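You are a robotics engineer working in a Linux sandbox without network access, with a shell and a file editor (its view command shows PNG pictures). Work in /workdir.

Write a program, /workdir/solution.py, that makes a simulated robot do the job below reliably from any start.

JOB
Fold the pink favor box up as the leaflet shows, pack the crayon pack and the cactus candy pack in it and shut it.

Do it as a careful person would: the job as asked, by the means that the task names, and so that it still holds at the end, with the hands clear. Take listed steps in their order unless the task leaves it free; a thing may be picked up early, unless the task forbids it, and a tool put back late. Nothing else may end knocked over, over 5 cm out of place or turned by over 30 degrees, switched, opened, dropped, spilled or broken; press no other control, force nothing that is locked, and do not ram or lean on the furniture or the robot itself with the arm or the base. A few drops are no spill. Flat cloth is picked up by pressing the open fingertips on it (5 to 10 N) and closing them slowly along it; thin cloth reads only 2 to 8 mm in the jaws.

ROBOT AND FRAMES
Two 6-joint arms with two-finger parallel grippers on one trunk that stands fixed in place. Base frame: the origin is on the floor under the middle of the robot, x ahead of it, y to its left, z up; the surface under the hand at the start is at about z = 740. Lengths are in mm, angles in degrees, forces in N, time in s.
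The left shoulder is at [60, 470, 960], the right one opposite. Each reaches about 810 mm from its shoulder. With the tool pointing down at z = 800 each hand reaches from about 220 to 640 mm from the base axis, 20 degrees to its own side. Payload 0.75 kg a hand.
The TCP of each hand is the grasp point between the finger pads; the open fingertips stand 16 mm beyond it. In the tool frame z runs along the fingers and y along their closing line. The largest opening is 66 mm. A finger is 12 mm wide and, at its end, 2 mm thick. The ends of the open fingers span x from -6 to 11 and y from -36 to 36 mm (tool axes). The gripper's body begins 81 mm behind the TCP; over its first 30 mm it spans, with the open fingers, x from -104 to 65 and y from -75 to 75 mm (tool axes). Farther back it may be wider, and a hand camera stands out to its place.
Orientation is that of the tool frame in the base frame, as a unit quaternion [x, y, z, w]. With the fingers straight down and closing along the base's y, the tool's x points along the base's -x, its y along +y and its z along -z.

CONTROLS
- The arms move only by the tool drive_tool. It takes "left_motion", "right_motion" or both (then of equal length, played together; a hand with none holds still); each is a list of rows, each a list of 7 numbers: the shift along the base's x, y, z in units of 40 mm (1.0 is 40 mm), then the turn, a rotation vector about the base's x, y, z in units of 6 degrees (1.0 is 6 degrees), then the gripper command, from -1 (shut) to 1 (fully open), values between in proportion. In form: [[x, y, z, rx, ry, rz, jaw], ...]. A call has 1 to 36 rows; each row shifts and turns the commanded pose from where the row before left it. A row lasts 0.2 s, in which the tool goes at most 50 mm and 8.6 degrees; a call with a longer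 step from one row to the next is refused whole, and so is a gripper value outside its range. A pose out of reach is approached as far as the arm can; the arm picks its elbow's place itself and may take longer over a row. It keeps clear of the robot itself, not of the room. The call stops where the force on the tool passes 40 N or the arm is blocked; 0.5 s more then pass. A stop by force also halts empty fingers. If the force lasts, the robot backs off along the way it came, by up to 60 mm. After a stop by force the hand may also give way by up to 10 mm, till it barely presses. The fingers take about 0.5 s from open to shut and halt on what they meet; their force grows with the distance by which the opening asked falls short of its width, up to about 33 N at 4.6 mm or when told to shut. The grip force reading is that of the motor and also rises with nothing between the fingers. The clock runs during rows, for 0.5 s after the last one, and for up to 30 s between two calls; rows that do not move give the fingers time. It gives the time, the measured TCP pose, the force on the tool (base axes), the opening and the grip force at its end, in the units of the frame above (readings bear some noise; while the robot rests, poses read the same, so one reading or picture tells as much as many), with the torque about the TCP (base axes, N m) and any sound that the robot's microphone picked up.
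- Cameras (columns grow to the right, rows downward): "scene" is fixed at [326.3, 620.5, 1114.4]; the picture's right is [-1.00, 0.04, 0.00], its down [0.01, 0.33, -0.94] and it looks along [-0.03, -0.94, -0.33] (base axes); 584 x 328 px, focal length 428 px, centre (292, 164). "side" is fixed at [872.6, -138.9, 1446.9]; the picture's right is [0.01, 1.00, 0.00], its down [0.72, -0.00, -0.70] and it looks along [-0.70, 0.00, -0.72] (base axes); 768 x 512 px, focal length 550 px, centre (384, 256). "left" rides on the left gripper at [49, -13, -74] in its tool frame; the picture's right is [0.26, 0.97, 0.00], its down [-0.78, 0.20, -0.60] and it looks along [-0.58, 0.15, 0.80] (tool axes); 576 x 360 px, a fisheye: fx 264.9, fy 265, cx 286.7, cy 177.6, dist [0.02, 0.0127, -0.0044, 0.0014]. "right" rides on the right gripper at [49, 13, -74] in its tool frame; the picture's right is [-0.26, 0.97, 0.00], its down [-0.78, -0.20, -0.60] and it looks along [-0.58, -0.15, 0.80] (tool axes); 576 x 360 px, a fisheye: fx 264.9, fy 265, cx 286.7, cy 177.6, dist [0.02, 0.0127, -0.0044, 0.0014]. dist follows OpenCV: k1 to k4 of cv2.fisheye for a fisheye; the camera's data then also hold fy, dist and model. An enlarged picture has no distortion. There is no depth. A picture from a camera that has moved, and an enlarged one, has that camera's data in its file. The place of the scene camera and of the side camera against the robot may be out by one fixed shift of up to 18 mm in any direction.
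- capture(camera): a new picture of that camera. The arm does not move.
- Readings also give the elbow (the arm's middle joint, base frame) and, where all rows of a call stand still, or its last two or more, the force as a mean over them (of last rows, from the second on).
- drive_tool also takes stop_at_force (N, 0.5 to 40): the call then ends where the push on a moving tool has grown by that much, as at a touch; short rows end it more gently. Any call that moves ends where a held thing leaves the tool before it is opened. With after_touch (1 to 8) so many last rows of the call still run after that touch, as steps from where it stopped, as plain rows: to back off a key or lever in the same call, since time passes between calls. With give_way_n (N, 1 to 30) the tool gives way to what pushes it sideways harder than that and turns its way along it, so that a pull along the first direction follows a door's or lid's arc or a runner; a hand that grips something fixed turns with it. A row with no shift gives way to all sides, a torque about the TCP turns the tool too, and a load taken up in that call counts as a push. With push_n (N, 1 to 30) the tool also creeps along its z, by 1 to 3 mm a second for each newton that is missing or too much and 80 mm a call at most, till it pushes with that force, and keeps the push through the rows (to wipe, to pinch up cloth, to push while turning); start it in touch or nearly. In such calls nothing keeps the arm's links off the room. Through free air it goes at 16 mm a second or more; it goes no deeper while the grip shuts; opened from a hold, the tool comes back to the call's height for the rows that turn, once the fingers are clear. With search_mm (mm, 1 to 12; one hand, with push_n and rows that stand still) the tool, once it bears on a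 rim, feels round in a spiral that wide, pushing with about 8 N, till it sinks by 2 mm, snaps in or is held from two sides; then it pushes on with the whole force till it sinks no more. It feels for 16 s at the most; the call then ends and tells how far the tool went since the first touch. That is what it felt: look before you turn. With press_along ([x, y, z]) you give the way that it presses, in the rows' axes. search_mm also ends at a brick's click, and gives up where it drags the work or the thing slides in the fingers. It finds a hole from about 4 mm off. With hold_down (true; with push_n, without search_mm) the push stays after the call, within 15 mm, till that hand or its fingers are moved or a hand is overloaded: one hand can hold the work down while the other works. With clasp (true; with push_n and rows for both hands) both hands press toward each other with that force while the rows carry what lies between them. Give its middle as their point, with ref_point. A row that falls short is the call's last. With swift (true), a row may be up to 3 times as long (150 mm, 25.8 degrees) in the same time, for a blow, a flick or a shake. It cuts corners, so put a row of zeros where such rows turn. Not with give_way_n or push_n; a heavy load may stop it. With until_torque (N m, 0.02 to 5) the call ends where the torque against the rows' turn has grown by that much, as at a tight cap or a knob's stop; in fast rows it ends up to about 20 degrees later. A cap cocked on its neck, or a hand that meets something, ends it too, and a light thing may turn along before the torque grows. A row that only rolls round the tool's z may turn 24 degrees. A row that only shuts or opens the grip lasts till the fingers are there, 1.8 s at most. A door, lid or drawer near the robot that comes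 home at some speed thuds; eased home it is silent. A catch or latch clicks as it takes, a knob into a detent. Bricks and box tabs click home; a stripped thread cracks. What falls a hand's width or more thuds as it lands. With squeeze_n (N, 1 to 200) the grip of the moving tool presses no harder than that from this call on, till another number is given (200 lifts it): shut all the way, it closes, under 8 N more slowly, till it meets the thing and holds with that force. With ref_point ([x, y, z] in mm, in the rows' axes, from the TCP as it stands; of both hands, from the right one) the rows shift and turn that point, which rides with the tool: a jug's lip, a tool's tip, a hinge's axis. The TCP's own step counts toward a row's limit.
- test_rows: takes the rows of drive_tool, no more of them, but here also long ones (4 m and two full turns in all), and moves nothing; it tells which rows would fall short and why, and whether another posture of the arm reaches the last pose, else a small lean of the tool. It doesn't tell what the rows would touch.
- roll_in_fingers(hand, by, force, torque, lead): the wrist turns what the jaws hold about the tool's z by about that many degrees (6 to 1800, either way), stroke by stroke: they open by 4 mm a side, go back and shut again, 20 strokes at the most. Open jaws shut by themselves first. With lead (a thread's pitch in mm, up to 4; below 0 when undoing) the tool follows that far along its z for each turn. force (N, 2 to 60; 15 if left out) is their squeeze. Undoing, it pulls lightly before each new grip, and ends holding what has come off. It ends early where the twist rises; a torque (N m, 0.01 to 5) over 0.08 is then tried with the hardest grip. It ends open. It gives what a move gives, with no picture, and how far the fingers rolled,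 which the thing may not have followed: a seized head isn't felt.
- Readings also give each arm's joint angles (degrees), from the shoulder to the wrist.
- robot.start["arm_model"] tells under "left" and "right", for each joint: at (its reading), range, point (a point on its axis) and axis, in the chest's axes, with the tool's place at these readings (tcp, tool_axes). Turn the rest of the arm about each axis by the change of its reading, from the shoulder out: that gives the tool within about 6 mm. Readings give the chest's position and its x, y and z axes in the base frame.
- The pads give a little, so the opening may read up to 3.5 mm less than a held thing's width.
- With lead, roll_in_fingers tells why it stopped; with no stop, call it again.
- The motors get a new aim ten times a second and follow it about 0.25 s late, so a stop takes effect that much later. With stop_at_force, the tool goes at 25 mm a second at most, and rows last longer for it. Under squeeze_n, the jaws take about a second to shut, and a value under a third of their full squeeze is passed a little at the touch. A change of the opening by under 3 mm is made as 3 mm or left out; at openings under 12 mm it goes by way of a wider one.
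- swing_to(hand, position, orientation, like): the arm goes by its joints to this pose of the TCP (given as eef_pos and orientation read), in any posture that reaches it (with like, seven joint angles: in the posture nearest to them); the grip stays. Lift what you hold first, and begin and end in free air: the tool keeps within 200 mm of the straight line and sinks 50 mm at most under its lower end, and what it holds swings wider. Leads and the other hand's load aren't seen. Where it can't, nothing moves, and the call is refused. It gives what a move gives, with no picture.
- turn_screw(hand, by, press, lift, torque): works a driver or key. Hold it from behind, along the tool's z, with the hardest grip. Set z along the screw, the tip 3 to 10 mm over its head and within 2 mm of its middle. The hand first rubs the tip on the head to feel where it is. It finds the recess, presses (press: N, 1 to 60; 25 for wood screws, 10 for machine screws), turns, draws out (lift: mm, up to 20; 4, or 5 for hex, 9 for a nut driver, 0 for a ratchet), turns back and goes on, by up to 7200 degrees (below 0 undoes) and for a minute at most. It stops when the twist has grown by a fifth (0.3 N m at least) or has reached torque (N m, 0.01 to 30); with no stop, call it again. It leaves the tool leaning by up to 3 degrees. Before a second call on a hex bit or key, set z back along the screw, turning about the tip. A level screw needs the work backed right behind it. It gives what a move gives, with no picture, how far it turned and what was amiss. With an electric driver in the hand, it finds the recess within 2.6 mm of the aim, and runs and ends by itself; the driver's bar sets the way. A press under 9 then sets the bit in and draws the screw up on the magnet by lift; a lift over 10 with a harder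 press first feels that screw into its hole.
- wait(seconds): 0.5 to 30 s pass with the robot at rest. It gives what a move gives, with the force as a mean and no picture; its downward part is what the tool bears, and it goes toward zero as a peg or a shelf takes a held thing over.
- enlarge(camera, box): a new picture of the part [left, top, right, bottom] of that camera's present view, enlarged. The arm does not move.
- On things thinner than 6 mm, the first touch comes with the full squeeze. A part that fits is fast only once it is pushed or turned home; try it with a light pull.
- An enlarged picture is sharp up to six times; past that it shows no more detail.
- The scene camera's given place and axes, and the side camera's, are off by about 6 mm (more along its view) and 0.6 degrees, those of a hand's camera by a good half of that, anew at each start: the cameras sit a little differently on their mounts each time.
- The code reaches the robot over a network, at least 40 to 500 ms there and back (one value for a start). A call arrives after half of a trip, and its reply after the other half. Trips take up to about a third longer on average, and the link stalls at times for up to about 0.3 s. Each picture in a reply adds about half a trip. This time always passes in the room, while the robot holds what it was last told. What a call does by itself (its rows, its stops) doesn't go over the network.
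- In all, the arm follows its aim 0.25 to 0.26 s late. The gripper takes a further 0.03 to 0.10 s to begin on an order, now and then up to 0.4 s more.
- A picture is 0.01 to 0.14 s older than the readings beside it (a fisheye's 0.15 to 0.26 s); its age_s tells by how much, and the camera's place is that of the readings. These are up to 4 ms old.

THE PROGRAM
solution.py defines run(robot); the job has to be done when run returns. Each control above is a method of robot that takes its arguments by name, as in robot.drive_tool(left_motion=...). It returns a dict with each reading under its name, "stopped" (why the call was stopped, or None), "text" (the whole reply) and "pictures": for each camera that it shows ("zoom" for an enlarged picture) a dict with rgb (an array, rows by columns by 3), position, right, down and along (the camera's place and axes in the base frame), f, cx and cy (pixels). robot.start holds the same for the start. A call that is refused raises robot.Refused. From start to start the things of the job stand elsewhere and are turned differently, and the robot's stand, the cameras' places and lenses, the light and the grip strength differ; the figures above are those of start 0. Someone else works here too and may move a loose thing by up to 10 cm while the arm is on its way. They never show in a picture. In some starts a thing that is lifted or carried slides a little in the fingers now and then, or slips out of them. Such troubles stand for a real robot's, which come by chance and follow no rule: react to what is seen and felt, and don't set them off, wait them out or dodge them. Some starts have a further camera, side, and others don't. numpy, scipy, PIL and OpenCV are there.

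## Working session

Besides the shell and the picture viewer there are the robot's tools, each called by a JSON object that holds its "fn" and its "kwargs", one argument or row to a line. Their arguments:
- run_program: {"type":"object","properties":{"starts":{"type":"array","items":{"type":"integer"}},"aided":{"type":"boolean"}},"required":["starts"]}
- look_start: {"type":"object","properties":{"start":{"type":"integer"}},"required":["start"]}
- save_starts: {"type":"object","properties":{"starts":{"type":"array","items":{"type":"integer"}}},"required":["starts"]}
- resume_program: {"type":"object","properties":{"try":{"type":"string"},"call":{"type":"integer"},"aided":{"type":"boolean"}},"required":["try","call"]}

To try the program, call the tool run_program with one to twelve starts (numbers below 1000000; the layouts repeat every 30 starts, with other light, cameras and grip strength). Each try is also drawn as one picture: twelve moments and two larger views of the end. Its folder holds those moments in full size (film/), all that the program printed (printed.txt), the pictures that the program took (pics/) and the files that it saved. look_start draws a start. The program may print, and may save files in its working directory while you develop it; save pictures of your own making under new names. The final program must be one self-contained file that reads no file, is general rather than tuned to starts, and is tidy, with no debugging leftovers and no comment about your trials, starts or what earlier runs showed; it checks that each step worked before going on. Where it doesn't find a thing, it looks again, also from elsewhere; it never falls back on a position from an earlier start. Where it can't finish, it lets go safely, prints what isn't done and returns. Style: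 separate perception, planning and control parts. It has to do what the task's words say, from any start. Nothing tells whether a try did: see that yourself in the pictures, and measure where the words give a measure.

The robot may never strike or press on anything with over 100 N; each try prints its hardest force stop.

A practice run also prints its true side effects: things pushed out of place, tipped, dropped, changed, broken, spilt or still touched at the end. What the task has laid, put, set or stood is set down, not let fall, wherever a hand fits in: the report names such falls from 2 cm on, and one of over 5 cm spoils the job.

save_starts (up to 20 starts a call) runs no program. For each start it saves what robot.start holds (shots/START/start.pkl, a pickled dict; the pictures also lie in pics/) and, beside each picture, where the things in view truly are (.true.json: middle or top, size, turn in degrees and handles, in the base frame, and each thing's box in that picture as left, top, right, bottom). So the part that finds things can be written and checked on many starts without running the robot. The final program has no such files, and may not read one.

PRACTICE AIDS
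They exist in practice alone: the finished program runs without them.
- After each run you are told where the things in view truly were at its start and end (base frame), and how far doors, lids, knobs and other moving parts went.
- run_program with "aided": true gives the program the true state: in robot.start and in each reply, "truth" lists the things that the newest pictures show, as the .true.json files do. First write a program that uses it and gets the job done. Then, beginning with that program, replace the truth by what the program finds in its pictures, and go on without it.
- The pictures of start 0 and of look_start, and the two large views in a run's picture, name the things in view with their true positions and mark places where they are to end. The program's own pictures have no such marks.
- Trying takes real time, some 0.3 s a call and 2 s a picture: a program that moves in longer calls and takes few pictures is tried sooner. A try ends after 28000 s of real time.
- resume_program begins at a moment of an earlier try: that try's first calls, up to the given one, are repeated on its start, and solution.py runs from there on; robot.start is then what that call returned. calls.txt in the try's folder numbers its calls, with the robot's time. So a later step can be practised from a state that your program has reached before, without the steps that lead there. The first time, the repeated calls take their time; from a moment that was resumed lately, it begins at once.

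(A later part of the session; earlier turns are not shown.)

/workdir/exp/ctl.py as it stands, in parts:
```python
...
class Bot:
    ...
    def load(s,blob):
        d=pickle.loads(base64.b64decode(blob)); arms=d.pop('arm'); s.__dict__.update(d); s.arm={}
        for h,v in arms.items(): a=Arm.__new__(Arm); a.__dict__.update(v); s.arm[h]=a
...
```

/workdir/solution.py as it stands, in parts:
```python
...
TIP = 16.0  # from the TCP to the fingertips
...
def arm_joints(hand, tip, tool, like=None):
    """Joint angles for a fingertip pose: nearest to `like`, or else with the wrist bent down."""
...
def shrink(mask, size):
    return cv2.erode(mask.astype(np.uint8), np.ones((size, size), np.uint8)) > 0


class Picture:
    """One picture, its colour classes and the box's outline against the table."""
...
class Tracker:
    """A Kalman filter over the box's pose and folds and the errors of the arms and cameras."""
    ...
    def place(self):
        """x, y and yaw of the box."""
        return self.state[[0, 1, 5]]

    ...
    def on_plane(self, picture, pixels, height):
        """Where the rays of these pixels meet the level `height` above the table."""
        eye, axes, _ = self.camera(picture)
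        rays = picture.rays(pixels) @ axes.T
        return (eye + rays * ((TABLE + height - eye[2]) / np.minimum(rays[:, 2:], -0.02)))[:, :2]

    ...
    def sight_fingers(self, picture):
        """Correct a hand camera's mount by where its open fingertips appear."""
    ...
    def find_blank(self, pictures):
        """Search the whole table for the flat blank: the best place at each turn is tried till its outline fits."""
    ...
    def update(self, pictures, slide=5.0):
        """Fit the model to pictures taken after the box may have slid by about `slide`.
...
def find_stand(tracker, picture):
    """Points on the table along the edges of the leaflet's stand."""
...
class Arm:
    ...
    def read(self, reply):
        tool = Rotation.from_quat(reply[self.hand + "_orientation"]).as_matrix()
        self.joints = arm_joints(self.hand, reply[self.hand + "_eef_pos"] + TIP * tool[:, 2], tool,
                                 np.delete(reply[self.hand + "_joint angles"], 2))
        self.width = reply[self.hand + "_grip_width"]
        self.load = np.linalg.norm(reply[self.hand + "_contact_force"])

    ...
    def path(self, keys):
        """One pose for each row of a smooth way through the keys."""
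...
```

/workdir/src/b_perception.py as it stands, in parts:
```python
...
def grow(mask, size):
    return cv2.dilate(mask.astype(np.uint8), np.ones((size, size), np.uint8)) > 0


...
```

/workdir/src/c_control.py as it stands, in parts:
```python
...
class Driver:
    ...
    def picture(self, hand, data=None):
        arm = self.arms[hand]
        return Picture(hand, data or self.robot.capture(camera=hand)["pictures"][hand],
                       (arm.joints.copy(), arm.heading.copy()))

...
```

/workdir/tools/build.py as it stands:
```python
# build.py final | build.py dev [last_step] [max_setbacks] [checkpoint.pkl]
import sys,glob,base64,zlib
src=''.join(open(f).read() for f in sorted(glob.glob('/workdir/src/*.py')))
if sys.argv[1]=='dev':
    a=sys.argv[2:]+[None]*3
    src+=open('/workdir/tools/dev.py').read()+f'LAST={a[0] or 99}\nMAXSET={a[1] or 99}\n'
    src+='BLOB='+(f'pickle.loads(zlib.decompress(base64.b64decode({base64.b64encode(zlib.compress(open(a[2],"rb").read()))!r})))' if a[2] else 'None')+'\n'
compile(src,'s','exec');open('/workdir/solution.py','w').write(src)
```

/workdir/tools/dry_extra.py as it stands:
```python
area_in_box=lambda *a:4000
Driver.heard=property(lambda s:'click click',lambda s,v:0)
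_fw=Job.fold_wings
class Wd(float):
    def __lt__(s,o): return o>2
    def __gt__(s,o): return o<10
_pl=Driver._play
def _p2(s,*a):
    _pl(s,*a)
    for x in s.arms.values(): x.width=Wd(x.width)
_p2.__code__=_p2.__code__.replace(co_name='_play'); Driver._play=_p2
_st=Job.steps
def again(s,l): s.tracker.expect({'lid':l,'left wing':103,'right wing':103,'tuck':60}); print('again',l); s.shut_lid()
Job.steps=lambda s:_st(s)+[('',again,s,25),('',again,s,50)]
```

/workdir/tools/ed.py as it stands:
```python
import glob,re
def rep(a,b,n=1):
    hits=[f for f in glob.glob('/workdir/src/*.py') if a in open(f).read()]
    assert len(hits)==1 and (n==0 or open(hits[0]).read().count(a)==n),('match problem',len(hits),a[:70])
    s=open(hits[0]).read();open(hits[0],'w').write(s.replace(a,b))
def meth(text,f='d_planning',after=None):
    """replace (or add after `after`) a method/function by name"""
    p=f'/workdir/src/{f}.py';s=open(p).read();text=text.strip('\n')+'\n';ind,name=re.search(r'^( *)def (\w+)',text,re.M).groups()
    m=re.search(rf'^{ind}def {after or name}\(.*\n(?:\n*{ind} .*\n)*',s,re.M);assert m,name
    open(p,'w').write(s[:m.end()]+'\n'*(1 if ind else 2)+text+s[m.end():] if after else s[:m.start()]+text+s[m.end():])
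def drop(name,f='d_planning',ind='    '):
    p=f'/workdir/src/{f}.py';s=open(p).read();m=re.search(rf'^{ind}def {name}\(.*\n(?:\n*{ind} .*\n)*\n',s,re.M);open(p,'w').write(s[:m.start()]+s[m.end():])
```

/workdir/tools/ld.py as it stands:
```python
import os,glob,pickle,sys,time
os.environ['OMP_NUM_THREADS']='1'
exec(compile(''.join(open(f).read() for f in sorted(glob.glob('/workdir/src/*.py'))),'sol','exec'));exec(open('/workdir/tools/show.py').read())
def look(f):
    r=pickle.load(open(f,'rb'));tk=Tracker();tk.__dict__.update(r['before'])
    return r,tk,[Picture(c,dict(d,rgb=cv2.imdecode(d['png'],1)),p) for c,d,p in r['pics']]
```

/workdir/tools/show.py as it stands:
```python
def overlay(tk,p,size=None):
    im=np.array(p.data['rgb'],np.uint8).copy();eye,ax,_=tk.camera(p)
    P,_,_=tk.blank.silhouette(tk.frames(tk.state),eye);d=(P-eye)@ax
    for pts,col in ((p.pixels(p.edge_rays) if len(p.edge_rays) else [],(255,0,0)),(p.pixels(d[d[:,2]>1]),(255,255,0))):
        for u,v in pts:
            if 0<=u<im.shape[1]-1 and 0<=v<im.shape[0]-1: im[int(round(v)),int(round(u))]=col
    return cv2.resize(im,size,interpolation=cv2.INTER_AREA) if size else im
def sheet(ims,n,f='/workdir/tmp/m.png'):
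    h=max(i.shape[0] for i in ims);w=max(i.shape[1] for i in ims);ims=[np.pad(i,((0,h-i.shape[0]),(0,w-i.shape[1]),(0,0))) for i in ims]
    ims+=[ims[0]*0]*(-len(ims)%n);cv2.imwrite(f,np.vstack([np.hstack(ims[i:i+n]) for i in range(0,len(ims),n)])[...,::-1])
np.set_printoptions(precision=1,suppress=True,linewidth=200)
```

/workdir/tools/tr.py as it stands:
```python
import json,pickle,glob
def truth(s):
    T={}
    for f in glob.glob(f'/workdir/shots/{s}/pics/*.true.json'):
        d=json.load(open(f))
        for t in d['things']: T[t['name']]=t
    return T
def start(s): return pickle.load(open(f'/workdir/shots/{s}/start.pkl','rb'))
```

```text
truly, at the end (base frame, mm): pink favor box middle [383.0, 0.0, 741.0], turned -87.0 degrees; crayon pack middle [378.0, 35.0, 752.0], turned -177.0 degrees; pink favor box inside top [387.0, 0.0, 743.0], turned -87.0 degrees; cactus candy pack middle [388.0, -29.0, 753.0], turned 3.0 degrees; pink favor box right wall top middle [388.0, -85.0, 796.0], turned to 93.1 degrees (shut 90.0, open 0.0); pink favor box left wall top middle [379.0, 85.0, 796.0], turned to 91.4 degrees (shut 90.0, open 0.0); pink favor box right outer wall middle [388.0, -89.0, 769.0], turned to 89.5 degrees (shut 90.0, open 0.0); pink favor box right front ear middle [356.0, -87.0, 768.0], turned to 89.5 degrees (shut 90.0, open 0.0); pink favor box right inner wall middle [388.0, -81.0, 769.0], turned to 86.1 degrees (shut 90.0, open 0.0); pink favor box left outer wall middle [379.0, 88.0, 769.0], turned to 89.5 degrees (shut 90.0, open 0.0); pink favor box right lid wing middle [387.0, -72.0, 775.0], turned to 103.3 degrees (shut 90.0, open 0.0); pink favor box right back ear middle [419.0, -83.0, 767.0], turned to 89.5 degrees (shut 90.0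, open 0.0); pink favor box left inner wall middle [379.0, 81.0, 769.0], turned to 87.9 degrees (shut 90.0, open 0.0); pink favor box left front ear middle [347.0, 83.0, 768.0], turned to 89.5 degrees (shut 90.0, open 0.0); pink favor box left back ear middle [410.0, 87.0, 767.0], turned to 89.5 degrees (shut 90.0, open 0.0); pink favor box left lid wing middle [379.0, 72.0, 775.0], turned to 103.3 degrees (shut 90.0, open 0.0)
truly, parts that move: pink favor box left front ear turns from 90 (shut) to 0 (open) degrees: -0 at the start, -23.3 to 172 on the way, 89.5 at the end; pink favor box front wall turns from 90 (shut) to 0 (open) degrees: 0 at the start, 0 to 144.8 on the way, 89.2 at the end; pink favor box left outer wall turns from 90 (shut) to 0 (open) degrees: -0 at the start, -0 to 90.8 on the way, 89.5 at the end; pink favor box left wall top turns from 90 (shut) to 0 (open) degrees: 0 at the start, 0 to 97.7 on the way, 91.4 at the end; pink favor box left inner wall turns from 90 (shut) to 0 (open) degrees: 0 at the start, 0 to 109.9 on the way, 87.9 at the end; pink favor box right front ear turns from 90 (shut) to 0 (open) degrees: -0 at the start, -23.3 to 172 on the way, 89.5 at the end; pink favor box left back ear turns from 90 (shut) to 0 (open) degrees: 0 at the start, 0 to 172 on the way, 89.5 at the end; pink favor box right outer wall turns from 90 (shut) to 0 (open) degrees: -0 at the start, -0 to 90.8 on the way, 89.5 at the end

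start 26: the program ran to its end; ended at 692 s after 385 calls; force stops 0; side effects: none; picture: runs/074_start26/film.png
truly, at the start (base frame, mm): pink favor box middle [263.0, 7.0, 741.0], turned -83.0 degrees; crayon pack middle [359.0, 363.0, 749.0], turned -177.0 degrees; pink favor box inside top [267.0, 7.0, 743.0], turned -83.0 degrees; cactus candy pack middle [477.0, -243.0, 750.0], turned 74.0 degrees; pink favor box right back ear middle [358.0, -92.0, 741.0], turned to 0.0 degrees (shut 90.0, open 0.0); pink favor box right outer wall middle [277.0, -108.0, 741.0], turned to -0.0 degrees (shut 90.0, open 0.0); pink favor box right wall top middle [281.0, -139.0, 741.0], turned to 0.0 degrees (shut 90.0, open 0.0); pink favor box left lid wing middle [418.0, 123.0, 741.0], turned to 0.0 degrees (shut 90.0, open 0.0); pink favor box back wall middle [347.0, 17.0, 741.0], turned to -0.0 degrees (shut 90.0, open 0.0); pink favor box left back ear middle [332.0, 126.0, 741.0], turned to 0.0 degrees (shut 90.0, open 0.0); pink favor box right lid wing middle [441.0, -70.0, 741.0], turned to 0.0 degrees (shut 90.0, open 0.0); pink favor box right inner wall middle [284.0, -169.0, 741.0], turned to 0.0 degrees (shut 90.0, open 0.0); pink favor box lid middle [428.0, 27.0, 741.0], turned to -0.0 degrees (shut 90.0, open 0.0); pink favor box right front ear middle [194.0, -112.0, 741.0], turned to -0.0 degrees (shut 90.0, open 0.0); pink favor box left wall top middle [246.0, 153.0, 741.0], turned to 0.0 degrees (shut 90.0, open 0.0); pink favor box left outer wall middle [249.0, 122.0, 741.0], turned to -0.0 degrees (shut 90.0, open 0.0)
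truly, at the end (base frame, mm): pink favor box middle [375.0, -3.0, 741.0], turned -89.0 degrees; crayon pack middle [379.0, 30.0, 752.0], turned -179.0 degrees; pink favor box inside top [379.0, -3.0, 743.0], turned -89.0 degrees; cactus candy pack middle [378.0, -32.0, 753.0], turned 0.0 degrees; pink favor box right wall top middle [376.0, -88.0, 796.0], turned to 93.6 degrees (shut 90.0, open 0.0); pink favor box left wall top middle [374.0, 83.0, 796.0], turned to 92.0 degrees (shut 90.0, open 0.0); pink favor box right outer wall middle [376.0, -91.0, 769.0], turned to 89.5 degrees (shut 90.0, open 0.0); pink favor box left outer wall middle [374.0, 86.0, 769.0], turned to 89.5 degrees (shut 90.0, open 0.0); pink favor box right front ear middle [344.0, -88.0, 768.0], turned to 89.5 degrees (shut 90.0, open 0.0); pink favor box right inner wall middle [376.0, -84.0, 769.0], turned to 85.6 degrees (shut 90.0, open 0.0); pink favor box left front ear middle [342.0, 82.0, 768.0], turned to 89.5 degrees (shut 90.0, open 0.0); pink favor box left inner wall middle [374.0, 79.0, 769.0], turned to 87.2 degrees (shut 90.0, open 0.0); pink favor box right lid wing middle [376.0, -75.0, 775.0], turned to 103.3 degrees (shut 90.0, open 0.0); pink favor box right back ear middle [407.0, -87.0, 767.0], turned to 89.5 degrees (shut 90.0, open 0.0); pink favor box left back ear middle [405.0, 83.0, 767.0], turned to 89.5 degrees (shut 90.0, open 0.0); pink favor box left lid wing middle [374.0, 70.0, 775.0], turned to 103.3 degrees (shut 90.0, open 0.0)
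truly, parts that move: pink favor box right back ear turns from 90 (shut) to 0 (open) degrees: 0 at the start, 0 to 172 on the way, 89.5 at the end; pink favor box right outer wall turns from 90 (shut) to 0 (open) degrees: -0 at the start, -0.1 to 90.9 on the way, 89.5 at the end; pink favor box right wall top turns from 90 (shut) to 0 (open) degrees: 0 at the start, 0 to 98.6 on the way, 93.6 at the end; pink favor box left lid wing turns from 90 (shut) to 0 (open) degrees: 0 at the start, 0 to 172 on the way, 103.3 at the end; pink favor box back wall turns from 90 (shut) to 0 (open) degrees: -0 at the start, -0 to 91.5 on the way, 91.3 at the end; pink favor box left back ear turns from 90 (shut) to 0 (open) degrees: 0 at the start, 0 to 172 on the way, 89.5 at the end; pink favor box right lid wing turns from 90 (shut) to 0 (open) degrees: 0 at the start, 0 to 172 on the way, 103.3 at the end; pink favor box right inner wall turns from 90 (shut) to 0 (open) degrees: 0 at the start, 0 to 103.7 on the way, 85.6 at the end

start 27: the program ran to its end; ended at 689 s after 385 calls; force stops 0; side effects: none; picture: runs/074_start27/film.png
truly, at the start (base frame, mm): pink favor box middle [317.0, -51.0, 741.0], turned -120.0 degrees; crayon pack middle [446.0, 158.0, 749.0], turned 172.0 degrees; pink favor box inside top [320.0, -53.0, 743.0], turned -120.0 degrees; cactus candy pack middle [337.0, -358.0, 750.0], turned 59.0 degrees; pink favor box right back ear middle [333.0, -187.0, 741.0], turned to 0.0 degrees (shut 90.0, open 0.0); pink favor box right lid wing middle [413.0, -219.0, 741.0], turned to 0.0 degrees (shut 90.0, open 0.0); pink favor box left outer wall middle [375.0, 50.0, 741.0], turned to -0.0 degrees (shut 90.0,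 open 0.0); pink favor box left wall top middle [390.0, 76.0, 741.0], turned to 0.0 degrees (shut 90.0, open 0.0); pink favor box left front ear middle [300.0, 86.0, 741.0], turned to -0.0 degrees (shut 90.0, open 0.0); pink favor box left inner wall middle [405.0, 103.0, 741.0], turned to 0.0 degrees (shut 90.0, open 0.0); pink favor box right outer wall middle [259.0, -151.0, 741.0], turned to -0.0 degrees (shut 90.0, open 0.0); pink favor box left back ear middle [443.0, 3.0, 741.0], turned to 0.0 degrees (shut 90.0, open 0.0); pink favor box right wall top middle [243.0, -178.0, 741.0], turned to 0.0 degrees (shut 90.0, open 0.0); pink favor box back wall middle [390.0, -93.0, 741.0], turned to -0.0 degrees (shut 90.0, open 0.0); pink favor box front wall middle [244.0, -9.0, 741.0], turned to 0.0 degrees (shut 90.0, open 0.0); pink favor box right inner wall middle [228.0, -204.0, 741.0], turned to 0.0 degrees (shut 90.0, open 0.0)
truly, at the end (base frame, mm): pink favor box middle [380.0, 2.0, 741.0], turned -82.0 degrees; crayon pack middle [375.0, 34.0, 752.0], turned -172.0 degrees; pink favor box inside top [384.0, 3.0, 743.0], turned -82.0 degrees; cactus candy pack middle [385.0, -31.0, 753.0], turned 7.0 degrees; pink favor box right wall top middle [392.0, -82.0, 796.0], turned to 93.1 degrees (shut 90.0, open 0.0); pink favor box left wall top middle [369.0, 87.0, 796.0], turned to 91.6 degrees (shut 90.0, open 0.0); pink favor box right front ear middle [360.0, -87.0, 768.0], turned to 89.5 degrees (shut 90.0, open 0.0); pink favor box right outer wall middle [392.0, -86.0, 769.0], turned to 89.5 degrees (shut 90.0, open 0.0); pink favor box left outer wall middle [368.0, 90.0, 769.0], turned to 89.5 degrees (shut 90.0, open 0.0); pink favor box left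 back ear middle [399.0, 91.0, 767.0], turned to 89.5 degrees (shut 90.0, open 0.0); pink favor box right inner wall middle [391.0, -79.0, 769.0], turned to 86.2 degrees (shut 90.0, open 0.0); pink favor box left inner wall middle [369.0, 83.0, 769.0], turned to 87.6 degrees (shut 90.0, open 0.0); pink favor box right lid wing middle [390.0, -70.0, 775.0], turned to 103.3 degrees (shut 90.0, open 0.0); pink favor box left lid wing middle [370.0, 74.0, 775.0], turned to 103.3 degrees (shut 90.0, open 0.0); pink favor box left front ear middle [337.0, 82.0, 768.0], turned to 89.5 degrees (shut 90.0, open 0.0); pink favor box right back ear middle [423.0, -78.0, 767.0], turned to 89.5 degrees (shut 90.0, open 0.0)
truly, parts that move: pink favor box right back ear turns from 90 (shut) to 0 (open) degrees: 0 at the start, 0 to 172 on the way, 89.5 at the end; pink favor box right lid wing turns from 90 (shut) to 0 (open) degrees: 0 at the start, 0 to 172 on the way, 103.3 at the end; pink favor box left outer wall turns from 90 (shut) to 0 (open) degrees: -0 at the start, -0 to 90.5 on the way, 89.5 at the end; pink favor box left wall top turns from 90 (shut) to 0 (open) degrees: 0 at the start, 0 to 97.9 on the way, 91.6 at the end; pink favor box left front ear turns from 90 (shut) to 0 (open) degrees: -0 at the start, -23.9 to 172 on the way, 89.5 at the end; pink favor box left inner wall turns from 90 (shut) to 0 (open) degrees: 0 at the start, 0 to 111 on the way, 87.6 at the end; pink favor box right outer wall turns from 90 (shut) to 0 (open) degrees: -0 at the start, -0 to 90.8 on the way, 89.5 at the end; pink favor box left back ear turns from 90 (shut) to 0 (open) degrees: 0 at the start, 0 to 172 on the way, 89.5 at the end

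start 28: the program ran to its end; ended at 436 s after 230 calls; force stops 0; side effects: none; picture: runs/074_start28/film.png
truly, at the start (base frame, mm): pink favor box middle [382.0, 2.0, 741.0], turned -117.0 degrees; crayon pack middle [587.0, 220.0, 749.0], turned -23.0 degrees; pink favor box inside top [385.0, 0.0, 743.0], turned -117.0 degrees; cactus candy pack middle [356.0, -297.0, 750.0], turned 163.0 degrees; pink favor box right outer wall middle [329.0, -101.0, 741.0], turned to -0.0 degrees (shut 90.0, open 0.0); pink favor box right wall top middle [315.0, -129.0, 741.0], turned to 0.0 degrees (shut 90.0, open 0.0); pink favor box right inner wall middle [301.0, -156.0, 741.0], turned to 0.0 degrees (shut 90.0, open 0.0); pink favor box right back ear middle [405.0, -133.0, 741.0], turned to 0.0 degrees (shut 90.0, open 0.0); pink favor box right front ear middle [258.0, -58.0, 741.0], turned to -0.0 degrees (shut 90.0, open 0.0); pink favor box back wall middle [457.0, -36.0, 741.0], turned to -0.0 degrees (shut 90.0, open 0.0); pink favor box right lid wing middle [487.0, -161.0, 741.0], turned to 0.0 degrees (shut 90.0, open 0.0); pink favor box front wall middle [307.0, 40.0, 741.0], turned to 0.0 degrees (shut 90.0, open 0.0); pink favor box lid middle [530.0, -74.0, 741.0], turned to -0.0 degrees (shut 90.0, open 0.0); pink favor box left outer wall middle [435.0, 105.0, 741.0], turned to -0.0 degrees (shut 90.0, open 0.0); pink favor box left back ear middle [505.0, 62.0, 741.0], turned to 0.0 degrees (shut 90.0, open 0.0); pink favor box left front ear middle [358.0, 137.0, 741.0], turned to -0.0 degrees (shut 90.0, open 0.0)
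truly, at the end (base frame, mm): pink favor box middle [361.0, -8.0, 743.0], turned -90.0 degrees; crayon pack middle [495.0, 391.0, 749.0], turned 30.0 degrees; pink favor box inside top [365.0, -8.0, 744.0], turned -90.0 degrees; cactus candy pack middle [498.0, -383.0, 750.0], turned 150.0 degrees; pink favor box right inner wall middle [360.0, -185.0, 743.0], turned to -0.0 degrees (shut 90.0, open 0.0); pink favor box left inner wall middle [362.0, 169.0, 743.0], turned to 0.0 degrees (shut 90.0, open 0.0); pink favor box right wall top middle [360.0, -155.0, 743.0], turned to 0.2 degrees (shut 90.0, open 0.0); pink favor box left wall top middle [362.0, 139.0, 743.0], turned to 0.4 degrees (shut 90.0, open 0.0); pink favor box right outer wall middle [360.0, -124.0, 743.0], turned to 0.1 degrees (shut 90.0, open 0.0); pink favor box left outer wall middle [362.0, 108.0, 743.0], turned to 0.0 degrees (shut 90.0, open 0.0); pink favor box right back ear middle [437.0, -118.0, 758.0], turned to 0.0 degrees (shut 90.0, open 0.0); pink favor box left back ear middle [439.0, 101.0, 758.0], turned to 0.1 degrees (shut 90.0, open 0.0); pink favor box right front ear middle [277.0, -117.0, 742.0], turned to 0.1 degrees (shut 90.0, open 0.0); pink favor box left front ear middle [279.0, 102.0, 743.0], turned to 1.3 degrees (shut 90.0, open 0.0); pink favor box right lid wing middle [502.0, -105.0, 813.0], turned to 12.6 degrees (shut 90.0, open 0.0); pink favor box left lid wing middle [506.0, 88.0, 810.0], turned to 0.1 degrees (shut 90.0, open 0.0)
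truly, parts that move: pink favor box right outer wall turns from 90 (shut) to 0 (open) degrees: -0 at the start, -0 to 1.1 on the way, 0.1 at the end; pink favor box right wall top turns from 90 (shut) to 0 (open) degrees: 0 at the start, 0 to 0.2 on the way, 0.2 at the end; pink favor box right inner wall turns from 90 (shut) to 0 (open) degrees: 0 at the start, 0 to 0 on the way, -0 at the end; pink favor box right back ear turns from 90 (shut) to 0 (open) degrees: 0 at the start, 0 to 0 on the way, 0 at the end; pink favor box right front ear turns from 90 (shut) to 0 (open) degrees: -0 at the start, -0 to 0.1 on the way, 0.1 at the end; pink favor box back wall turns from 90 (shut) to 0 (open) degrees: -0 at the start, -6.6 to 88.9 on the way, 38.9 at the end; pink favor box right lid wing turns from 90 (shut) to 0 (open) degrees: 0 at the start, 0 to 21.4 on the way, 12.6 at the end; pink favor box front wall turns from 90 (shut) to 0 (open) degrees: 0 at the start, -20.9 to 0.9 on the way, -3.9 at the end
Gave up, as the front wall does not stand. Not done: fold the front wall up; fold the left ears in; fold the right ears in; roll the left wall in and lock it; roll the right wall in and lock it; pack the crayons; pack the candy; fold the lid's wings in; shut the lid.

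start 29: the program ran to its end; ended at 622 s after 396 calls; force stops 0; side effects: none; picture: runs/074_start29/film.png
truly, at the start (base frame, mm): pink favor box middle [391.0, -27.0, 741.0], turned -57.0 degrees; crayon pack middle [551.0, 326.0, 749.0], turned 90.0 degrees; pink favor box inside top [394.0, -25.0, 743.0], turned -57.0 degrees; cactus candy pack middle [339.0, -284.0, 750.0], turned 113.0 degrees; pink favor box left back ear middle [400.0, 110.0, 741.0], turned to 0.0 degrees (shut 90.0, open 0.0); pink favor box left inner wall middle [294.0, 121.0, 741.0], turned to 0.0 degrees (shut 90.0, open 0.0); pink favor box left wall top middle [310.0, 96.0, 741.0], turned to 0.0 degrees (shut 90.0, open 0.0); pink favor box left lid wing middle [478.0, 146.0, 741.0], turned to 0.0 degrees (shut 90.0, open 0.0); pink favor box left outer wall middle [327.0, 70.0, 741.0], turned to -0.0 degrees (shut 90.0, open 0.0); pink favor box right front ear middle [381.0, -164.0, 741.0], turned to -0.0 degrees (shut 90.0, open 0.0); pink favor box back wall middle [461.0, 19.0, 741.0], turned to -0.0 degrees (shut 90.0, open 0.0); pink favor box left front ear middle [261.0, 20.0, 741.0], turned to -0.0 degrees (shut 90.0, open 0.0); pink favor box lid middle [530.0, 64.0, 741.0], turned to -0.0 degrees (shut 90.0, open 0.0); pink favor box right wall top middle [471.0, -150.0, 741.0], turned to 0.0 degrees (shut 90.0, open 0.0); pink favor box right outer wall middle [454.0, -124.0, 741.0], turned to -0.0 degrees (shut 90.0, open 0.0); pink favor box right inner wall middle [487.0, -176.0, 741.0], turned to 0.0 degrees (shut 90.0, open 0.0)
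truly, at the end (base frame, mm): pink favor box middle [381.0, 6.0, 741.0], turned -90.0 degrees; crayon pack middle [384.0, 38.0, 752.0], turned 0.0 degrees; pink favor box inside top [385.0, 6.0, 743.0], turned -90.0 degrees; cactus candy pack middle [380.0, -23.0, 753.0], turned -179.0 degrees; pink favor box right wall top middle [381.0, -79.0, 796.0], turned to 93.2 degrees (shut 90.0, open 0.0); pink favor box left wall top middle [381.0, 92.0, 796.0], turned to 91.8 degrees (shut 90.0, open 0.0); pink favor box right outer wall middle [381.0, -82.0, 769.0], turned to 89.5 degrees (shut 90.0, open 0.0); pink favor box left outer wall middle [381.0, 95.0, 769.0], turned to 89.5 degrees (shut 90.0, open 0.0); pink favor box right front ear middle [349.0, -79.0, 768.0], turned to 89.5 degrees (shut 90.0, open 0.0); pink favor box right inner wall middle [381.0, -75.0, 769.0], turned to 86.1 degrees (shut 90.0, open 0.0); pink favor box left front ear middle [349.0, 91.0, 768.0], turned to 89.5 degrees (shut 90.0, open 0.0); pink favor box right back ear middle [412.0, -79.0, 767.0], turned to 89.5 degrees (shut 90.0, open 0.0); pink favor box right lid wing middle [381.0, -66.0, 775.0], turned to 103.3 degrees (shut 90.0, open 0.0); pink favor box left inner wall middle [381.0, 88.0, 769.0], turned to 87.4 degrees (shut 90.0, open 0.0); pink favor box left lid wing middle [381.0, 79.0, 775.0], turned to 103.3 degrees (shut 90.0, open 0.0); pink favor box left back ear middle [412.0, 91.0, 767.0], turned to 89.5 degrees (shut 90.0, open 0.0)
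truly, parts that move: pink favor box left back ear turns from 90 (shut) to 0 (open) degrees: 0 at the start, 0 to 172 on the way, 89.5 at the end; pink favor box left inner wall turns from 90 (shut) to 0 (open) degrees: 0 at the start, 0 to 107.8 on the way, 87.4 at the end; pink favor box left wall top turns from 90 (shut) to 0 (open) degrees: 0 at the start, 0 to 98.1 on the way, 91.8 at the end; pink favor box left lid wing turns from 90 (shut) to 0 (open) degrees: 0 at the start, 0 to 172 on the way, 103.3 at the end; pink favor box left outer wall turns from 90 (shut) to 0 (open) degrees: -0 at the start, -0 to 90.5 on the way, 89.5 at the end; pink favor box right front ear turns from 90 (shut) to 0 (open) degrees: -0 at the start, -55.8 to 172 on the way, 89.5 at the end; pink favor box back wall turns from 90 (shut) to 0 (open) degrees: -0 at the start, -0 to 97 on the way, 91.3 at the end; pink favor box left front ear turns from 90 (shut) to 0 (open) degrees: -0 at the start, -55.8 to 172 on the way, 89.5 at the end
```

```bash
cd /workdir && cp -r src tmp/src074 && cp solution.py tmp/solution074.py && python3 tools/build.py dev 4 0 && python3 - <<'E'
import cv2,glob,os,numpy as np
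r='runs/074_start28'
calls=[l.split() for l in open(r+'/calls.txt') if l[0].isdigit()]
t=[c[1] for c in calls if c[3]=='enlarge']
z=sorted(glob.glob(r+'/pics/*_zoom.png'),key=lambda p:int(os.path.basename(p).split('_')[0]))
print(list(enumerate(t)));print(os.listdir(r+'/film'))
ims=[]
for i in range(9,15):
    im=cv2.resize(cv2.imread(z[i]),(480,330));cv2.putText(im,t[i],(5,20),0,.6,(0,0,255),2);ims.append(im)
cv2.imwrite('tmp/v.png',np.vstack([np.hstack(ims[:3]),np.hstack(ims[3:])]))
E
```

```text
[(0, '7.2'), (1, '12.1'), (2, '17.3'), (3, '22.2'), (4, '27.2'), (5, '75.9'), (6, '90.5'), (7, '101.7'), (8, '106.8'), (9, '124.2'), (10, '131.0'), (11, '166.3'), (12, '172.0'), (13, '185.3'), (14, '192.0'), (15, '217.7'), (16, '232.1'), (17, '241.7'), (18, '268.5'), (19, '283.0'), (20, '292.7'), (21, '318.2'), (22, '332.7'), (23, '343.0'), (24, '368.1'), (25, '383.2'), (26, '393.5'), (27, '421.6')]
['04_87s.png', '09_290s.png', '00_0s.png', '06_137s.png', '02_40s.png', '10_346s.png', '11_436s.png', '07_176s.png', '05_113s.png', '01_22s.png', '03_64s.png', '08_228s.png']
```

View /workdir/tmp/v.png

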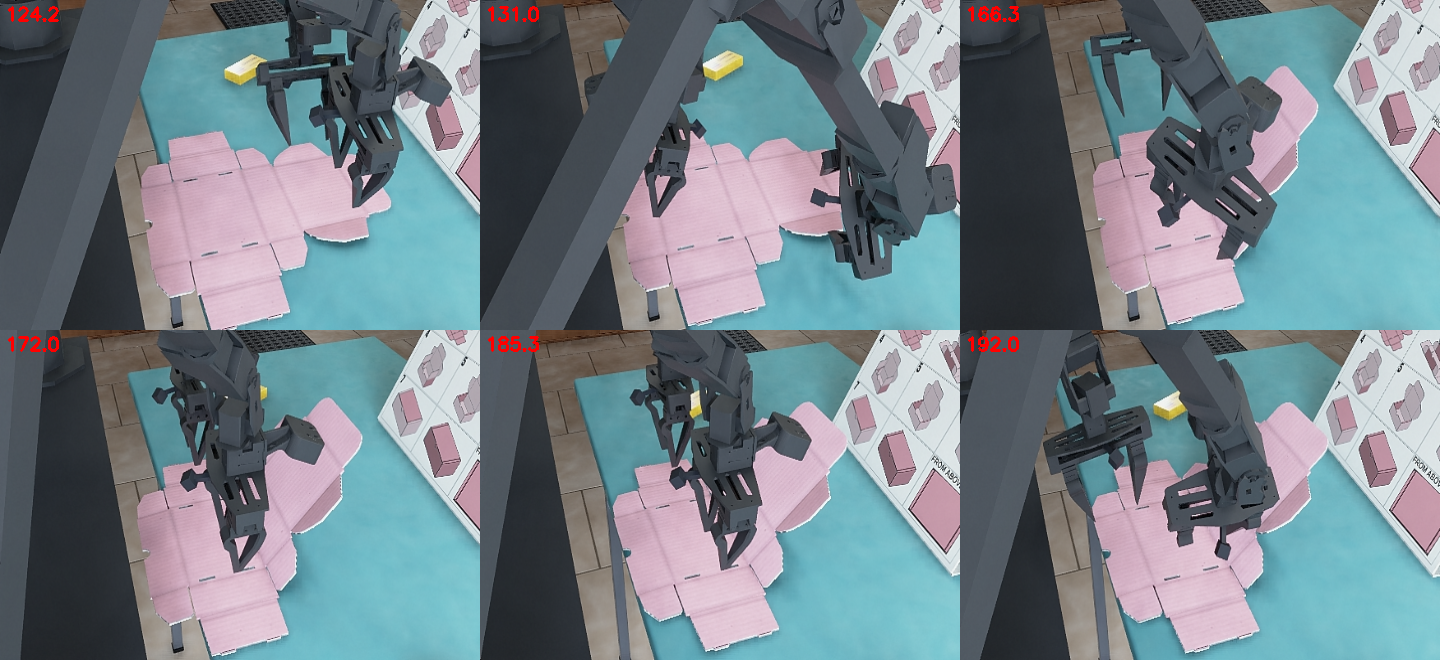

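{"fn": "run_program", "kwargs": {
  "starts": [28],
  "aided": true
}}

```text
start 28: the program ran to its end; ended at 166 s after 97 calls; force stops 0; side effects: none; picture: runs/075_start28/film.png
truly, at the start (base frame, mm): pink favor box middle [382.0, 2.0, 741.0], turned -117.0 degrees; crayon pack middle [587.0, 220.0, 749.0], turned -23.0 degrees; pink favor box inside top [385.0, 0.0, 743.0], turned -117.0 degrees; cactus candy pack middle [356.0, -297.0, 750.0], turned 163.0 degrees; pink favor box right outer wall middle [329.0, -101.0, 741.0], turned to -0.0 degrees (shut 90.0, open 0.0); pink favor box right wall top middle [315.0, -129.0, 741.0], turned to 0.0 degrees (shut 90.0, open 0.0); pink favor box right inner wall middle [301.0, -156.0, 741.0], turned to 0.0 degrees (shut 90.0, open 0.0); pink favor box right back ear middle [405.0, -133.0, 741.0], turned to 0.0 degrees (shut 90.0, open 0.0); pink favor box right front ear middle [258.0, -58.0, 741.0], turned to -0.0 degrees (shut 90.0, open 0.0); pink favor box back wall middle [457.0, -36.0, 741.0], turned to -0.0 degrees (shut 90.0, open 0.0); pink favor box right lid wing middle [487.0, -161.0, 741.0], turned to 0.0 degrees (shut 90.0, open 0.0); pink favor box front wall middle [307.0, 40.0, 741.0], turned to 0.0 degrees (shut 90.0, open 0.0); pink favor box lid middle [530.0, -74.0, 741.0], turned to -0.0 degrees (shut 90.0, open 0.0); pink favor box left outer wall middle [435.0, 105.0, 741.0], turned to -0.0 degrees (shut 90.0, open 0.0); pink favor box left back ear middle [505.0, 62.0, 741.0], turned to 0.0 degrees (shut 90.0, open 0.0); pink favor box left front ear middle [358.0, 137.0, 741.0], turned to -0.0 degrees (shut 90.0, open 0.0)
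truly, at the end (base frame, mm): pink favor box middle [314.0, -5.0, 741.0], turned -91.0 degrees; crayon pack middle [495.0, 389.0, 749.0], turned 30.0 degrees; pink favor box inside top [318.0, -5.0, 743.0], turned -91.0 degrees; cactus candy pack middle [499.0, -383.0, 750.0], turned 150.0 degrees; pink favor box left wall top middle [317.0, 142.0, 742.0], turned to 0.1 degrees (shut 90.0, open 0.0); pink favor box left outer wall middle [316.0, 111.0, 742.0], turned to 0.3 degrees (shut 90.0, open 0.0); pink favor box right inner wall middle [311.0, -182.0, 742.0], turned to -0.0 degrees (shut 90.0, open 0.0); pink favor box left inner wall middle [317.0, 173.0, 742.0], turned to -0.0 degrees (shut 90.0, open 0.0); pink favor box right wall top middle [311.0, -151.0, 742.0], turned to 0.1 degrees (shut 90.0, open 0.0); pink favor box left back ear middle [392.0, 104.0, 758.0], turned to 0.1 degrees (shut 90.0, open 0.0); pink favor box left front ear middle [233.0, 107.0, 741.0], turned to 0.7 degrees (shut 90.0, open 0.0); pink favor box right outer wall middle [312.0, -121.0, 742.0], turned to 0.0 degrees (shut 90.0, open 0.0); pink favor box right back ear middle [388.0, -116.0, 758.0], turned to 0.0 degrees (shut 90.0, open 0.0); pink favor box right front ear middle [229.0, -113.0, 740.0], turned to 0.0 degrees (shut 90.0, open 0.0); pink favor box left lid wing middle [457.0, 90.0, 814.0], turned to 0.2 degrees (shut 90.0, open 0.0); pink favor box right lid wing middle [448.0, -103.0, 819.0], turned to 21.6 degrees (shut 90.0, open 0.0)
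truly, parts that move: pink favor box right outer wall turns from 90 (shut) to 0 (open) degrees: -0 at the start, -0.2 to 0.2 on the way, 0 at the end; pink favor box right wall top turns from 90 (shut) to 0 (open) degrees: 0 at the start, 0 to 0.2 on the way, 0.1 at the end; pink favor box right inner wall turns from 90 (shut) to 0 (open) degrees: 0 at the start, 0 to 0 on the way, -0 at the end; pink favor box right back ear turns from 90 (shut) to 0 (open) degrees: 0 at the start, 0 to 0 on the way, 0 at the end; pink favor box right front ear turns from 90 (shut) to 0 (open) degrees: -0 at the start, -0 to -0 on the way, 0 at the end; pink favor box back wall turns from 90 (shut) to 0 (open) degrees: -0 at the start, -6.3 to 87 on the way, 40.3 at the end; pink favor box right lid wing turns from 90 (shut) to 0 (open) degrees: 0 at the start, 0 to 28.2 on the way, 21.6 at the end; pink favor box front wall turns from 90 (shut) to 0 (open) degrees: 0 at the start, -15.7 to 0 on the way, -2.6 at the end
```

```bash
cd /workdir && cp tmp/solution074.py solution.py; sed -n '/== 4/,$p' runs/075_start28/log.txt | cut -c1-170; cat > tools/edge.py <<'E'
exec(open('/workdir/tools/ld.py').read())
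import json
def first_pics(r):
    # pictures of the start and of the first overview, with postures worked out from the cameras' places
    ref=pickle.load(open('shots/0/start.pkl','rb'));out=[]
    A=lambda d:np.array([d['right'],d['down'],d['along']]).T
    for f in('001_left','002_right','004_left','005_right'):
        hand=f[4:];d=ref['pictures'][hand];tool=Rotation.from_quat(ref[hand+'_orientation']).as_matrix();tip=ref[hand+'_eef_pos']+TIP*tool[:,2]
        j=json.load(open(f'{r}/pics/{f}.json'));u,_,v=np.linalg.svd(A(j)@(tool.T@A(d)).T);t=u@v
        q=arm_joints(hand,np.array(j['position'])-t@((np.array(d['position'])-tip)@tool),t)
        out.append(Picture(hand,dict(j,rgb=cv2.imread(f'{r}/pics/{f}.png')[:,:,::-1]),(q,np.zeros(6))))
    return out+[Picture('scene',dict(json.load(open(f'{r}/pics/000_scene.json')),rgb=cv2.imread(f'{r}/pics/000_scene.png')[:,:,::-1]))]
runs={}
for r in sorted(glob.glob('runs/06[2-8]_*')+glob.glob('runs/07[34]_*')):
    if os.path.exists(r+'/pics/004_left.json') and r[5:8] not in('064','065'):runs[int(r.split('start')[1])%30]=r
for n in sorted(runs):
    pics=first_pics(runs[n]);tk=Tracker()
    for p in pics[:2]:tk.sight_fingers(p)
    tk.find_blank(pics[:2]+pics[4:]);tk.update(pics[2:],0)
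    e=[]
    for p in pics:
        rows,cols=np.nonzero(shrink(p.table&(p.rgb[:,:,1]>70),3));pt=tk.on_plane(p,np.c_[cols,rows].astype(float),0)
        e.append('/'.join('%3.0f'%np.sort(pt[np.abs(pt[:,1]-y)<60,0])[20:].min(initial=999) for y in(-250,0,250)))
    st=np.vstack([find_stand(tk,p) for p in pics[:4]])
    print(n,tk.place().round(),*e,'foot %.0f'%np.sort(st[np.abs(st[:,1])<90,0])[10:].min(initial=999))
E
python3 tools/edge.py
```

```text
== 4 crease_walls call 77 t=123 real=140
#78 crease_wall+4 l -41,22,68 e-1,2,-2 r 173,141,87 e1,-1,-1 | 
#79 crease_wall+6 l -69,-30,42 e0,0,2 r 171,122,52 e-1,1,0 | 
  LOOK82 1042/0.99 d 1,1,0 -1,-1,0 box 5,-2,0 | 
#83 crease_wall+6 l -69,-31,41 e0,-1,1 r 172,121,52 e0,-1,0 | 
#85 crease_wall+8 l -70,-29,12 e-2,1,-1 r 174,112,34 e2,-2,2 | 
#86 crease_wall+9 l -69,-31,5 e0,-1,1 F0,-1,20 | 
#87 crease_wall+10 r 170,44,36 e0,1,-1 | rw=28 tilt=5
#88 crease_wall+11 r 45,62,195 e0,3,-6 | F=-7 B=15 L=6 rw=22 box=301,-9,-1 tilt=45
#89 crease_wall+13 r 152,43,67 e-1,-1,0 | F=-16 B=-6 L=-3 box=312,-9,-1 tilt=28
#90 crease_wall+16 l -30,11,16 e2,1,1 | F=-3 B=2 L=1 box=314,-6,-1 tilt=11
#91 crease_wall+18 l -30,12,6 e2,2,1 F7,-9,20 | B=16 L=8 tilt=0
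#92 crease_wall+19 r 25,66,52 e7,2,2 | B=87 L=1
#93 crease_wall+22 r 86,60,64 e-1,-1,0 | B=40
#94 crease_wall+23 l -20,130,71 e0,0,1 r -2,172,79 e-2,2,-1 | 
  LOOK97 1345/0.98 d 10,-4,1 5,3,0 box 5,-1,0 F=16~20(-3) B=40~1(40) L=0~1(1) | 
== 5 fold_front call 97 t=165 real=198
END t=165 real=198 
0 [245. -70.  -2.] 313/356/189 318/363/465 295/356/200 233/360/314 174/359/188 foot 580
1 [351.  14.   2.] 411/999/309 303/599/300 326/643/246 241/601/330 222/224/228 foot 684
2 [372. -42.  34.] 376/631/269 307/999/350 342/611/252 255/999/331 209/211/213 foot 660
3 [254. -21. -28.] 326/403/242 278/406/374 303/405/218 220/406/305 174/414/182 foot 575
4 [328. -40. -25.] 312/465/208 276/472/362 311/477/217 230/596/304 210/212/211 foot 664
5 [314. -26.  20.] 295/582/201 344/999/469 305/585/220 235/566/318 172/181/185 foot 619
6 [ 278. -148.   13.] 372/201/172 372/459/999 375/289/174 249/300/366 393/300/193 foot 592
7 [254. -58.  26.] 308/499/188 276/999/385 326/510/210 237/999/315 159/497/193 foot 584
8 [368.  66. -11.] 425/999/319 218/259/289 351/999/263 232/463/333 214/212/210 foot 676
9 [ 353. -109.    2.] 416/406/219 295/408/351 419/407/219 272/409/364 219/220/223 foot 686
10 [ 332. -177.  -10.] 434/189/174 427/374/398 433/273/172 427/305/364 223/216/220 foot 624
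11 [285. -42.  23.] 238/528/168 254/999/384 293/549/207 230/999/314 180/536/174 foot 624
12 [ 279. -126.   -5.] 327/219/168 362/372/468 326/351/187 322/352/380 182/188/188 foot 582
13 [361.  -5.   1.] 264/639/208 291/641/322 341/642/247 253/642/334 210/208/205 foot 650
14 [347. -48. -39.] 296/275/186 176/272/274 311/522/225 241/493/316 171/171/165 foot 628
15 [392.  30.  25.] 468/544/391 218/219/277 347/633/273 242/544/361 215/216/218 foot 674
16 [330.  36.  18.] 326/617/245 177/473/319 312/619/234 208/504/326 181/181/182 foot 650
17 [344. -10. -33.] 315/506/212 259/501/373 314/538/234 239/581/323 215/216/215 foot 625
18 [354. -15.   7.] 291/630/217 219/999/278 327/631/239 250/999/328 198/201/205 foot 634
19 [340. -67. -20.] 332/449/209 212/452/295 333/455/211 245/452/325 208/206/208 foot 660
23 [331.  76.  16.] 316/434/251 215/430/345 367/434/236 215/431/339 210/208/206 foot 675
24 [337. -65.  23.] 327/586/215 287/999/351 313/593/215 241/999/323 169/177/180 foot 633
25 [ 356. -105.  -30.] 232/202/165 278/382/429 337/312/226 273/376/425 234/229/232 foot 605
26 [264.   6.   7.] 372/495/266 181/495/316 310/999/225 226/551/311 181/535/175 foot 576
27 [316. -51. -30.] 329/446/173 267/449/315 308/452/214 233/448/311 168/172/175 foot 641
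29 [387. -33.  33.] 354/655/237 267/999/311 338/630/249 261/619/336 206/209/212 foot 685
```

```bash
cd /workdir && for f in runs/06[678]*/log.txt; do grep -B1 -m1 "== 5" $f | head -1 | grep -o " F=[^ ]*" | tr -d '\n'; done; echo; for f in runs/06[678]*/log.txt; do echo -n "${f:14:2}:"; grep -m1 "crease_wall+11" $f | grep -o " F=[^ ]*\|box=[0-9]*\|tilt=[0-9]*" | tr '\n' ' '; done; echo; cat tools/dry2.py | cut -c1-200 | head -40
```

```text
 F=16~1(17) F=16~1(17) F=18~1(18) F=16~2(17) F=16~1(16) F=17~1(17) F=16~1(17) F=17~1(17) F=16~1(17) F=17~1(17) F=17~1(18) F=16~1(17) F=16~1(17) F=17~1(17) F=17~1(17) F=15~1(16) F=16~1(17) F=15~1(17) F=17~1(17) F=16~1(17) F=17~1(17) F=17~1(17) F=17~1(17) F=17~1(18) F=17~1(18) F=16~1(17) F=16~1(17) F=16~1(17) F=17~1(17) F=16~1(16) F=16~1(17) F=17~1(17) F=16~1(17) F=16~1(17) F=16~1(17)
15:18:30:31:32:34:37:40:41:44:46:49:18:34:35:36:37:38:39:42:43:45:46:47:47:48:60:61:62:63:64:65:66:67:68:69:
# kinematic dry run: dry2.py first_step last_step start [start...]
import sys,glob,os
os.environ['OMP_NUM_THREADS']='1'
G={};exec(open('/workdir/tools/geo.py').read(),G)
exec(compile(''.join(open(f).read() for f in sorted(glob.glob('/workdir/src/*.py'))),'sol','exec'));exec(open('/workdir/tools/tr.py').read())
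G['PANELS']=PANELS
STAND=pickle.load(open('/workdir/tmp/stand.pkl','rb'))
def where():
    f=sys._getframe(2)
    while f.f_code.co_name in('move','press','approach','look','_play'): f=f.f_back
    return f'{f.f_code.co_name}+{f.f_lineno-f.f_code.co_firstlineno}'
def clear(job):
    F=job.tracker.frames(job.tracker.state);H={};out={}
    for h,a in job.driver.arms.items():
        p,R=a.aim();s=SIDE[h];H[h]=G['hand'](s,p,R,a.opening)
        out[h[0]+'.reach']=603-np.linalg.norm(p-HAND*R[:,2]-shoulder(h))
        m=np.minimum(a.target-JOINT_LOW,JOINT_HIGH-a.target);out[f'{h[0]}.J{m.argmin()+1}']=m.min();out[h[0]+'.sing']=a.target[4]-8
        for n,P in H[h].items():
            if n=='tip': continue
            if n!='fing': out[f'{h[0]}.{n}/table']=P[:,2].min()-740
            out[f'{h[0]}.{n}/plate']=np.hypot(np.maximum(P[:,0]-150,0),np.maximum(P[:,2]-833,0)).min()-32
            if P[:,0].max()>500: out[f'{h[0]}.{n}/stand']=min(job.stand[np.abs(job.stand[:,1]-y)<15,0].min(initial=999)+.3*(z-740)-x for x,y,z in P[::9])
            for m in F:
                if n!='fing' and (F[m][0][2]>742 or abs(F[m][1][2,2])<.999): out[f'{h[0]}.{n}/{m}']=G['pdist'](m,F[m],P[::3])
    for n,P in H['left'].items():
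        T=cKDTree(P)
        for m,Q in H['right'].items(): out[f'l.{n}|r.{m}']=T.query(Q[::2],distance_upper_bound=40)[0].min()-6
    return out
ROWS=[0]
def play(s,paths,options):
    W={};n=max(map(len,paths.values()));ROWS[0]+=n+4
    for i in range(n):
        for h,P in paths.items():
            a=s.arms[h];q=a.target;a.row(*P[min(i,len(P)-1)]);a.joints=a.target;a.width=max(a.opening,6)
            if np.abs(q-a.target).max()>25: W[h[0]+'.jump']=-np.abs(q-a.target).max()
        if i%2==0 and i<n-2 or i==n-1:
            for k,d in clear(job).items(): W[k]=min(W.get(k,99),d)
    bad=' '.join(f'{k}={d:.0f}' for k,d in sorted(W.items(),key=lambda x:x[1])[:5] if d<(14 if "plate" in k else 7))
    if bad: print(' ',where(),bad)
Driver._play=play; Driver.picture=lambda s,h,*a:type('P',(),dict(camera=h)); Arm.learn=lambda s:0
```

```bash
cd /workdir && tail -n +41 tools/dry2.py | cut -c1-220; for f in runs/068*/log.txt; do grep -m1 "crease_wall+10" $f | grep -o " F=[^ ]*\|box=[0-9]*\|tilt=[0-9]*" | tr '\n' ' '; done; echo; python3 - <<'E'
exec(open('tools/ed.py').read())
meth('''
def find_table_edge(tracker, picture):
    """How far the table is seen to reach toward the robot (x)."""
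    rows, columns = np.nonzero(grow(shrink(picture.table & (picture.rgb[:, :, 1] > 70), 9), 9))
    points = tracker.on_plane(picture, np.c_[columns, rows], 0)
    return points[np.abs(points[:, 1]) < 350, 0].min(initial=np.inf)
''','b_perception',after='area_in_box')
E
cat > tools/edge2.py <<'E'
exec(open('/workdir/tools/ld.py').read())
for run in sorted(glob.glob('runs/06[678]_*')+glob.glob('runs/07[5-9]_*'),key=lambda r:int(r.split('start')[1])%30):
    fs=sorted(glob.glob(run+'/look*.pkl'))[:7];tk=look(fs[6])[1]
    e=[find_table_edge(tk,p) for f in fs[1:6] for p in look(f)[2]]
    print(int(run.split('start')[1])%30,*np.sort(e)[:6].round().astype(int),end=' | ')
E
python3 tools/edge2.py
```

```text
Job.look=lambda s,folds=None,**k:s.tracker.expect(folds or {}) or [type("P",(),dict(camera="x"))]
Job.check_grip=lambda *a:0
Tracker.sight_fingers=Tracker.find_blank=lambda *a:True
Tracker.update=lambda *a,**k:(2000,1)
exec(open('/workdir/tools/dry_extra.py').read())
for st in map(int,sys.argv[3:]):
    T=truth(st);job=Job(type('R',(),dict(start=start(st))));b=T['pink favor box'];job.tracker.state[[0,1,5]]=*b['centre'][:2],b['yaw']+90
    find_stand=lambda *a:STAND[st][::3];PK={n:(np.array(T[m]['centre'][:2]),T[m]['yaw']) for n,m in zip(PACKS,('crayon pack','cactus candy pack'))}
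    Job.spot=lambda s,n,*a:s.packs.update({n:PK[n]}) or True
    print('start',st);ROWS[0]=0
    for i,(w,f,*a) in enumerate(job.steps()[:int(sys.argv[2])+1]):
        c0=clear
        if i<int(sys.argv[1]): clear=lambda j:{}
        f(*a);clear=c0;PK.update(job.packs)
    print('  t',ROWS[0]//5)
 F=48 box=302 tilt=48  F=46 box=298 tilt=47  F=47 box=288 tilt=47  F=47 box=298 tilt=47  F=48 box=307 tilt=48  F=46 box=282 tilt=46  F=47 box=307 tilt=48  F=47 box=297 tilt=47  F=47 box=297 tilt=47  F=46 box=306 tilt=46  F=47 box=302 tilt=47 
0 168 168 168 169 169 169 | 0 161 170 171 172 173 173 | 1 219 219 220 220 220 220 | 1 218 220 220 220 220 220 | 2 209 209 209 209 209 210 | 2 211 211 211 211 211 213 | 3 161 163 163 169 169 169 | 4 206 206 206 206 206 206 | 4 206 206 206 206 206 210 | 4 205 205 205 206 206 206 | 5 164 165 166 166 166 167 | 5 164 167 168 168 168 168 | 6 155 155 157 158 163 165 | 6 157 162 163 166 170 170 | 7 152 154 158 159 161 163 | 7 152 156 159 162 162 163 | 7 150 157 157 157 159 162 | 8 207 207 207 207 207 214 | 8 211 212 212 212 213 214 | 9 214 214 214 214 214 218 | 9 217 217 217 217 217 219 | 10 165 167 168 169 169 171 | 11 160 160 161 161 161 161 | 12 157 157 159 161 162 165 | 13 207 207 207 207 207 210 | 14 166 167 167 168 168 169 | 15 209 210 210 210 210 210 | 15 214 214 215 215 215 215 | 16 166 168 168 168 168 170 | 16 166 167 167 168 168 170 | 17 168 169 169 170 172 173 | 17 168 169 170 171 172 173 | 18 167 167 168 170 170 177 | 18 168 168 168 169 169 169 | 18 168 168 168 169 169 169 | 19 203 204 204 204 204 208 | 28 263 263 263 263 263 267 | 
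```

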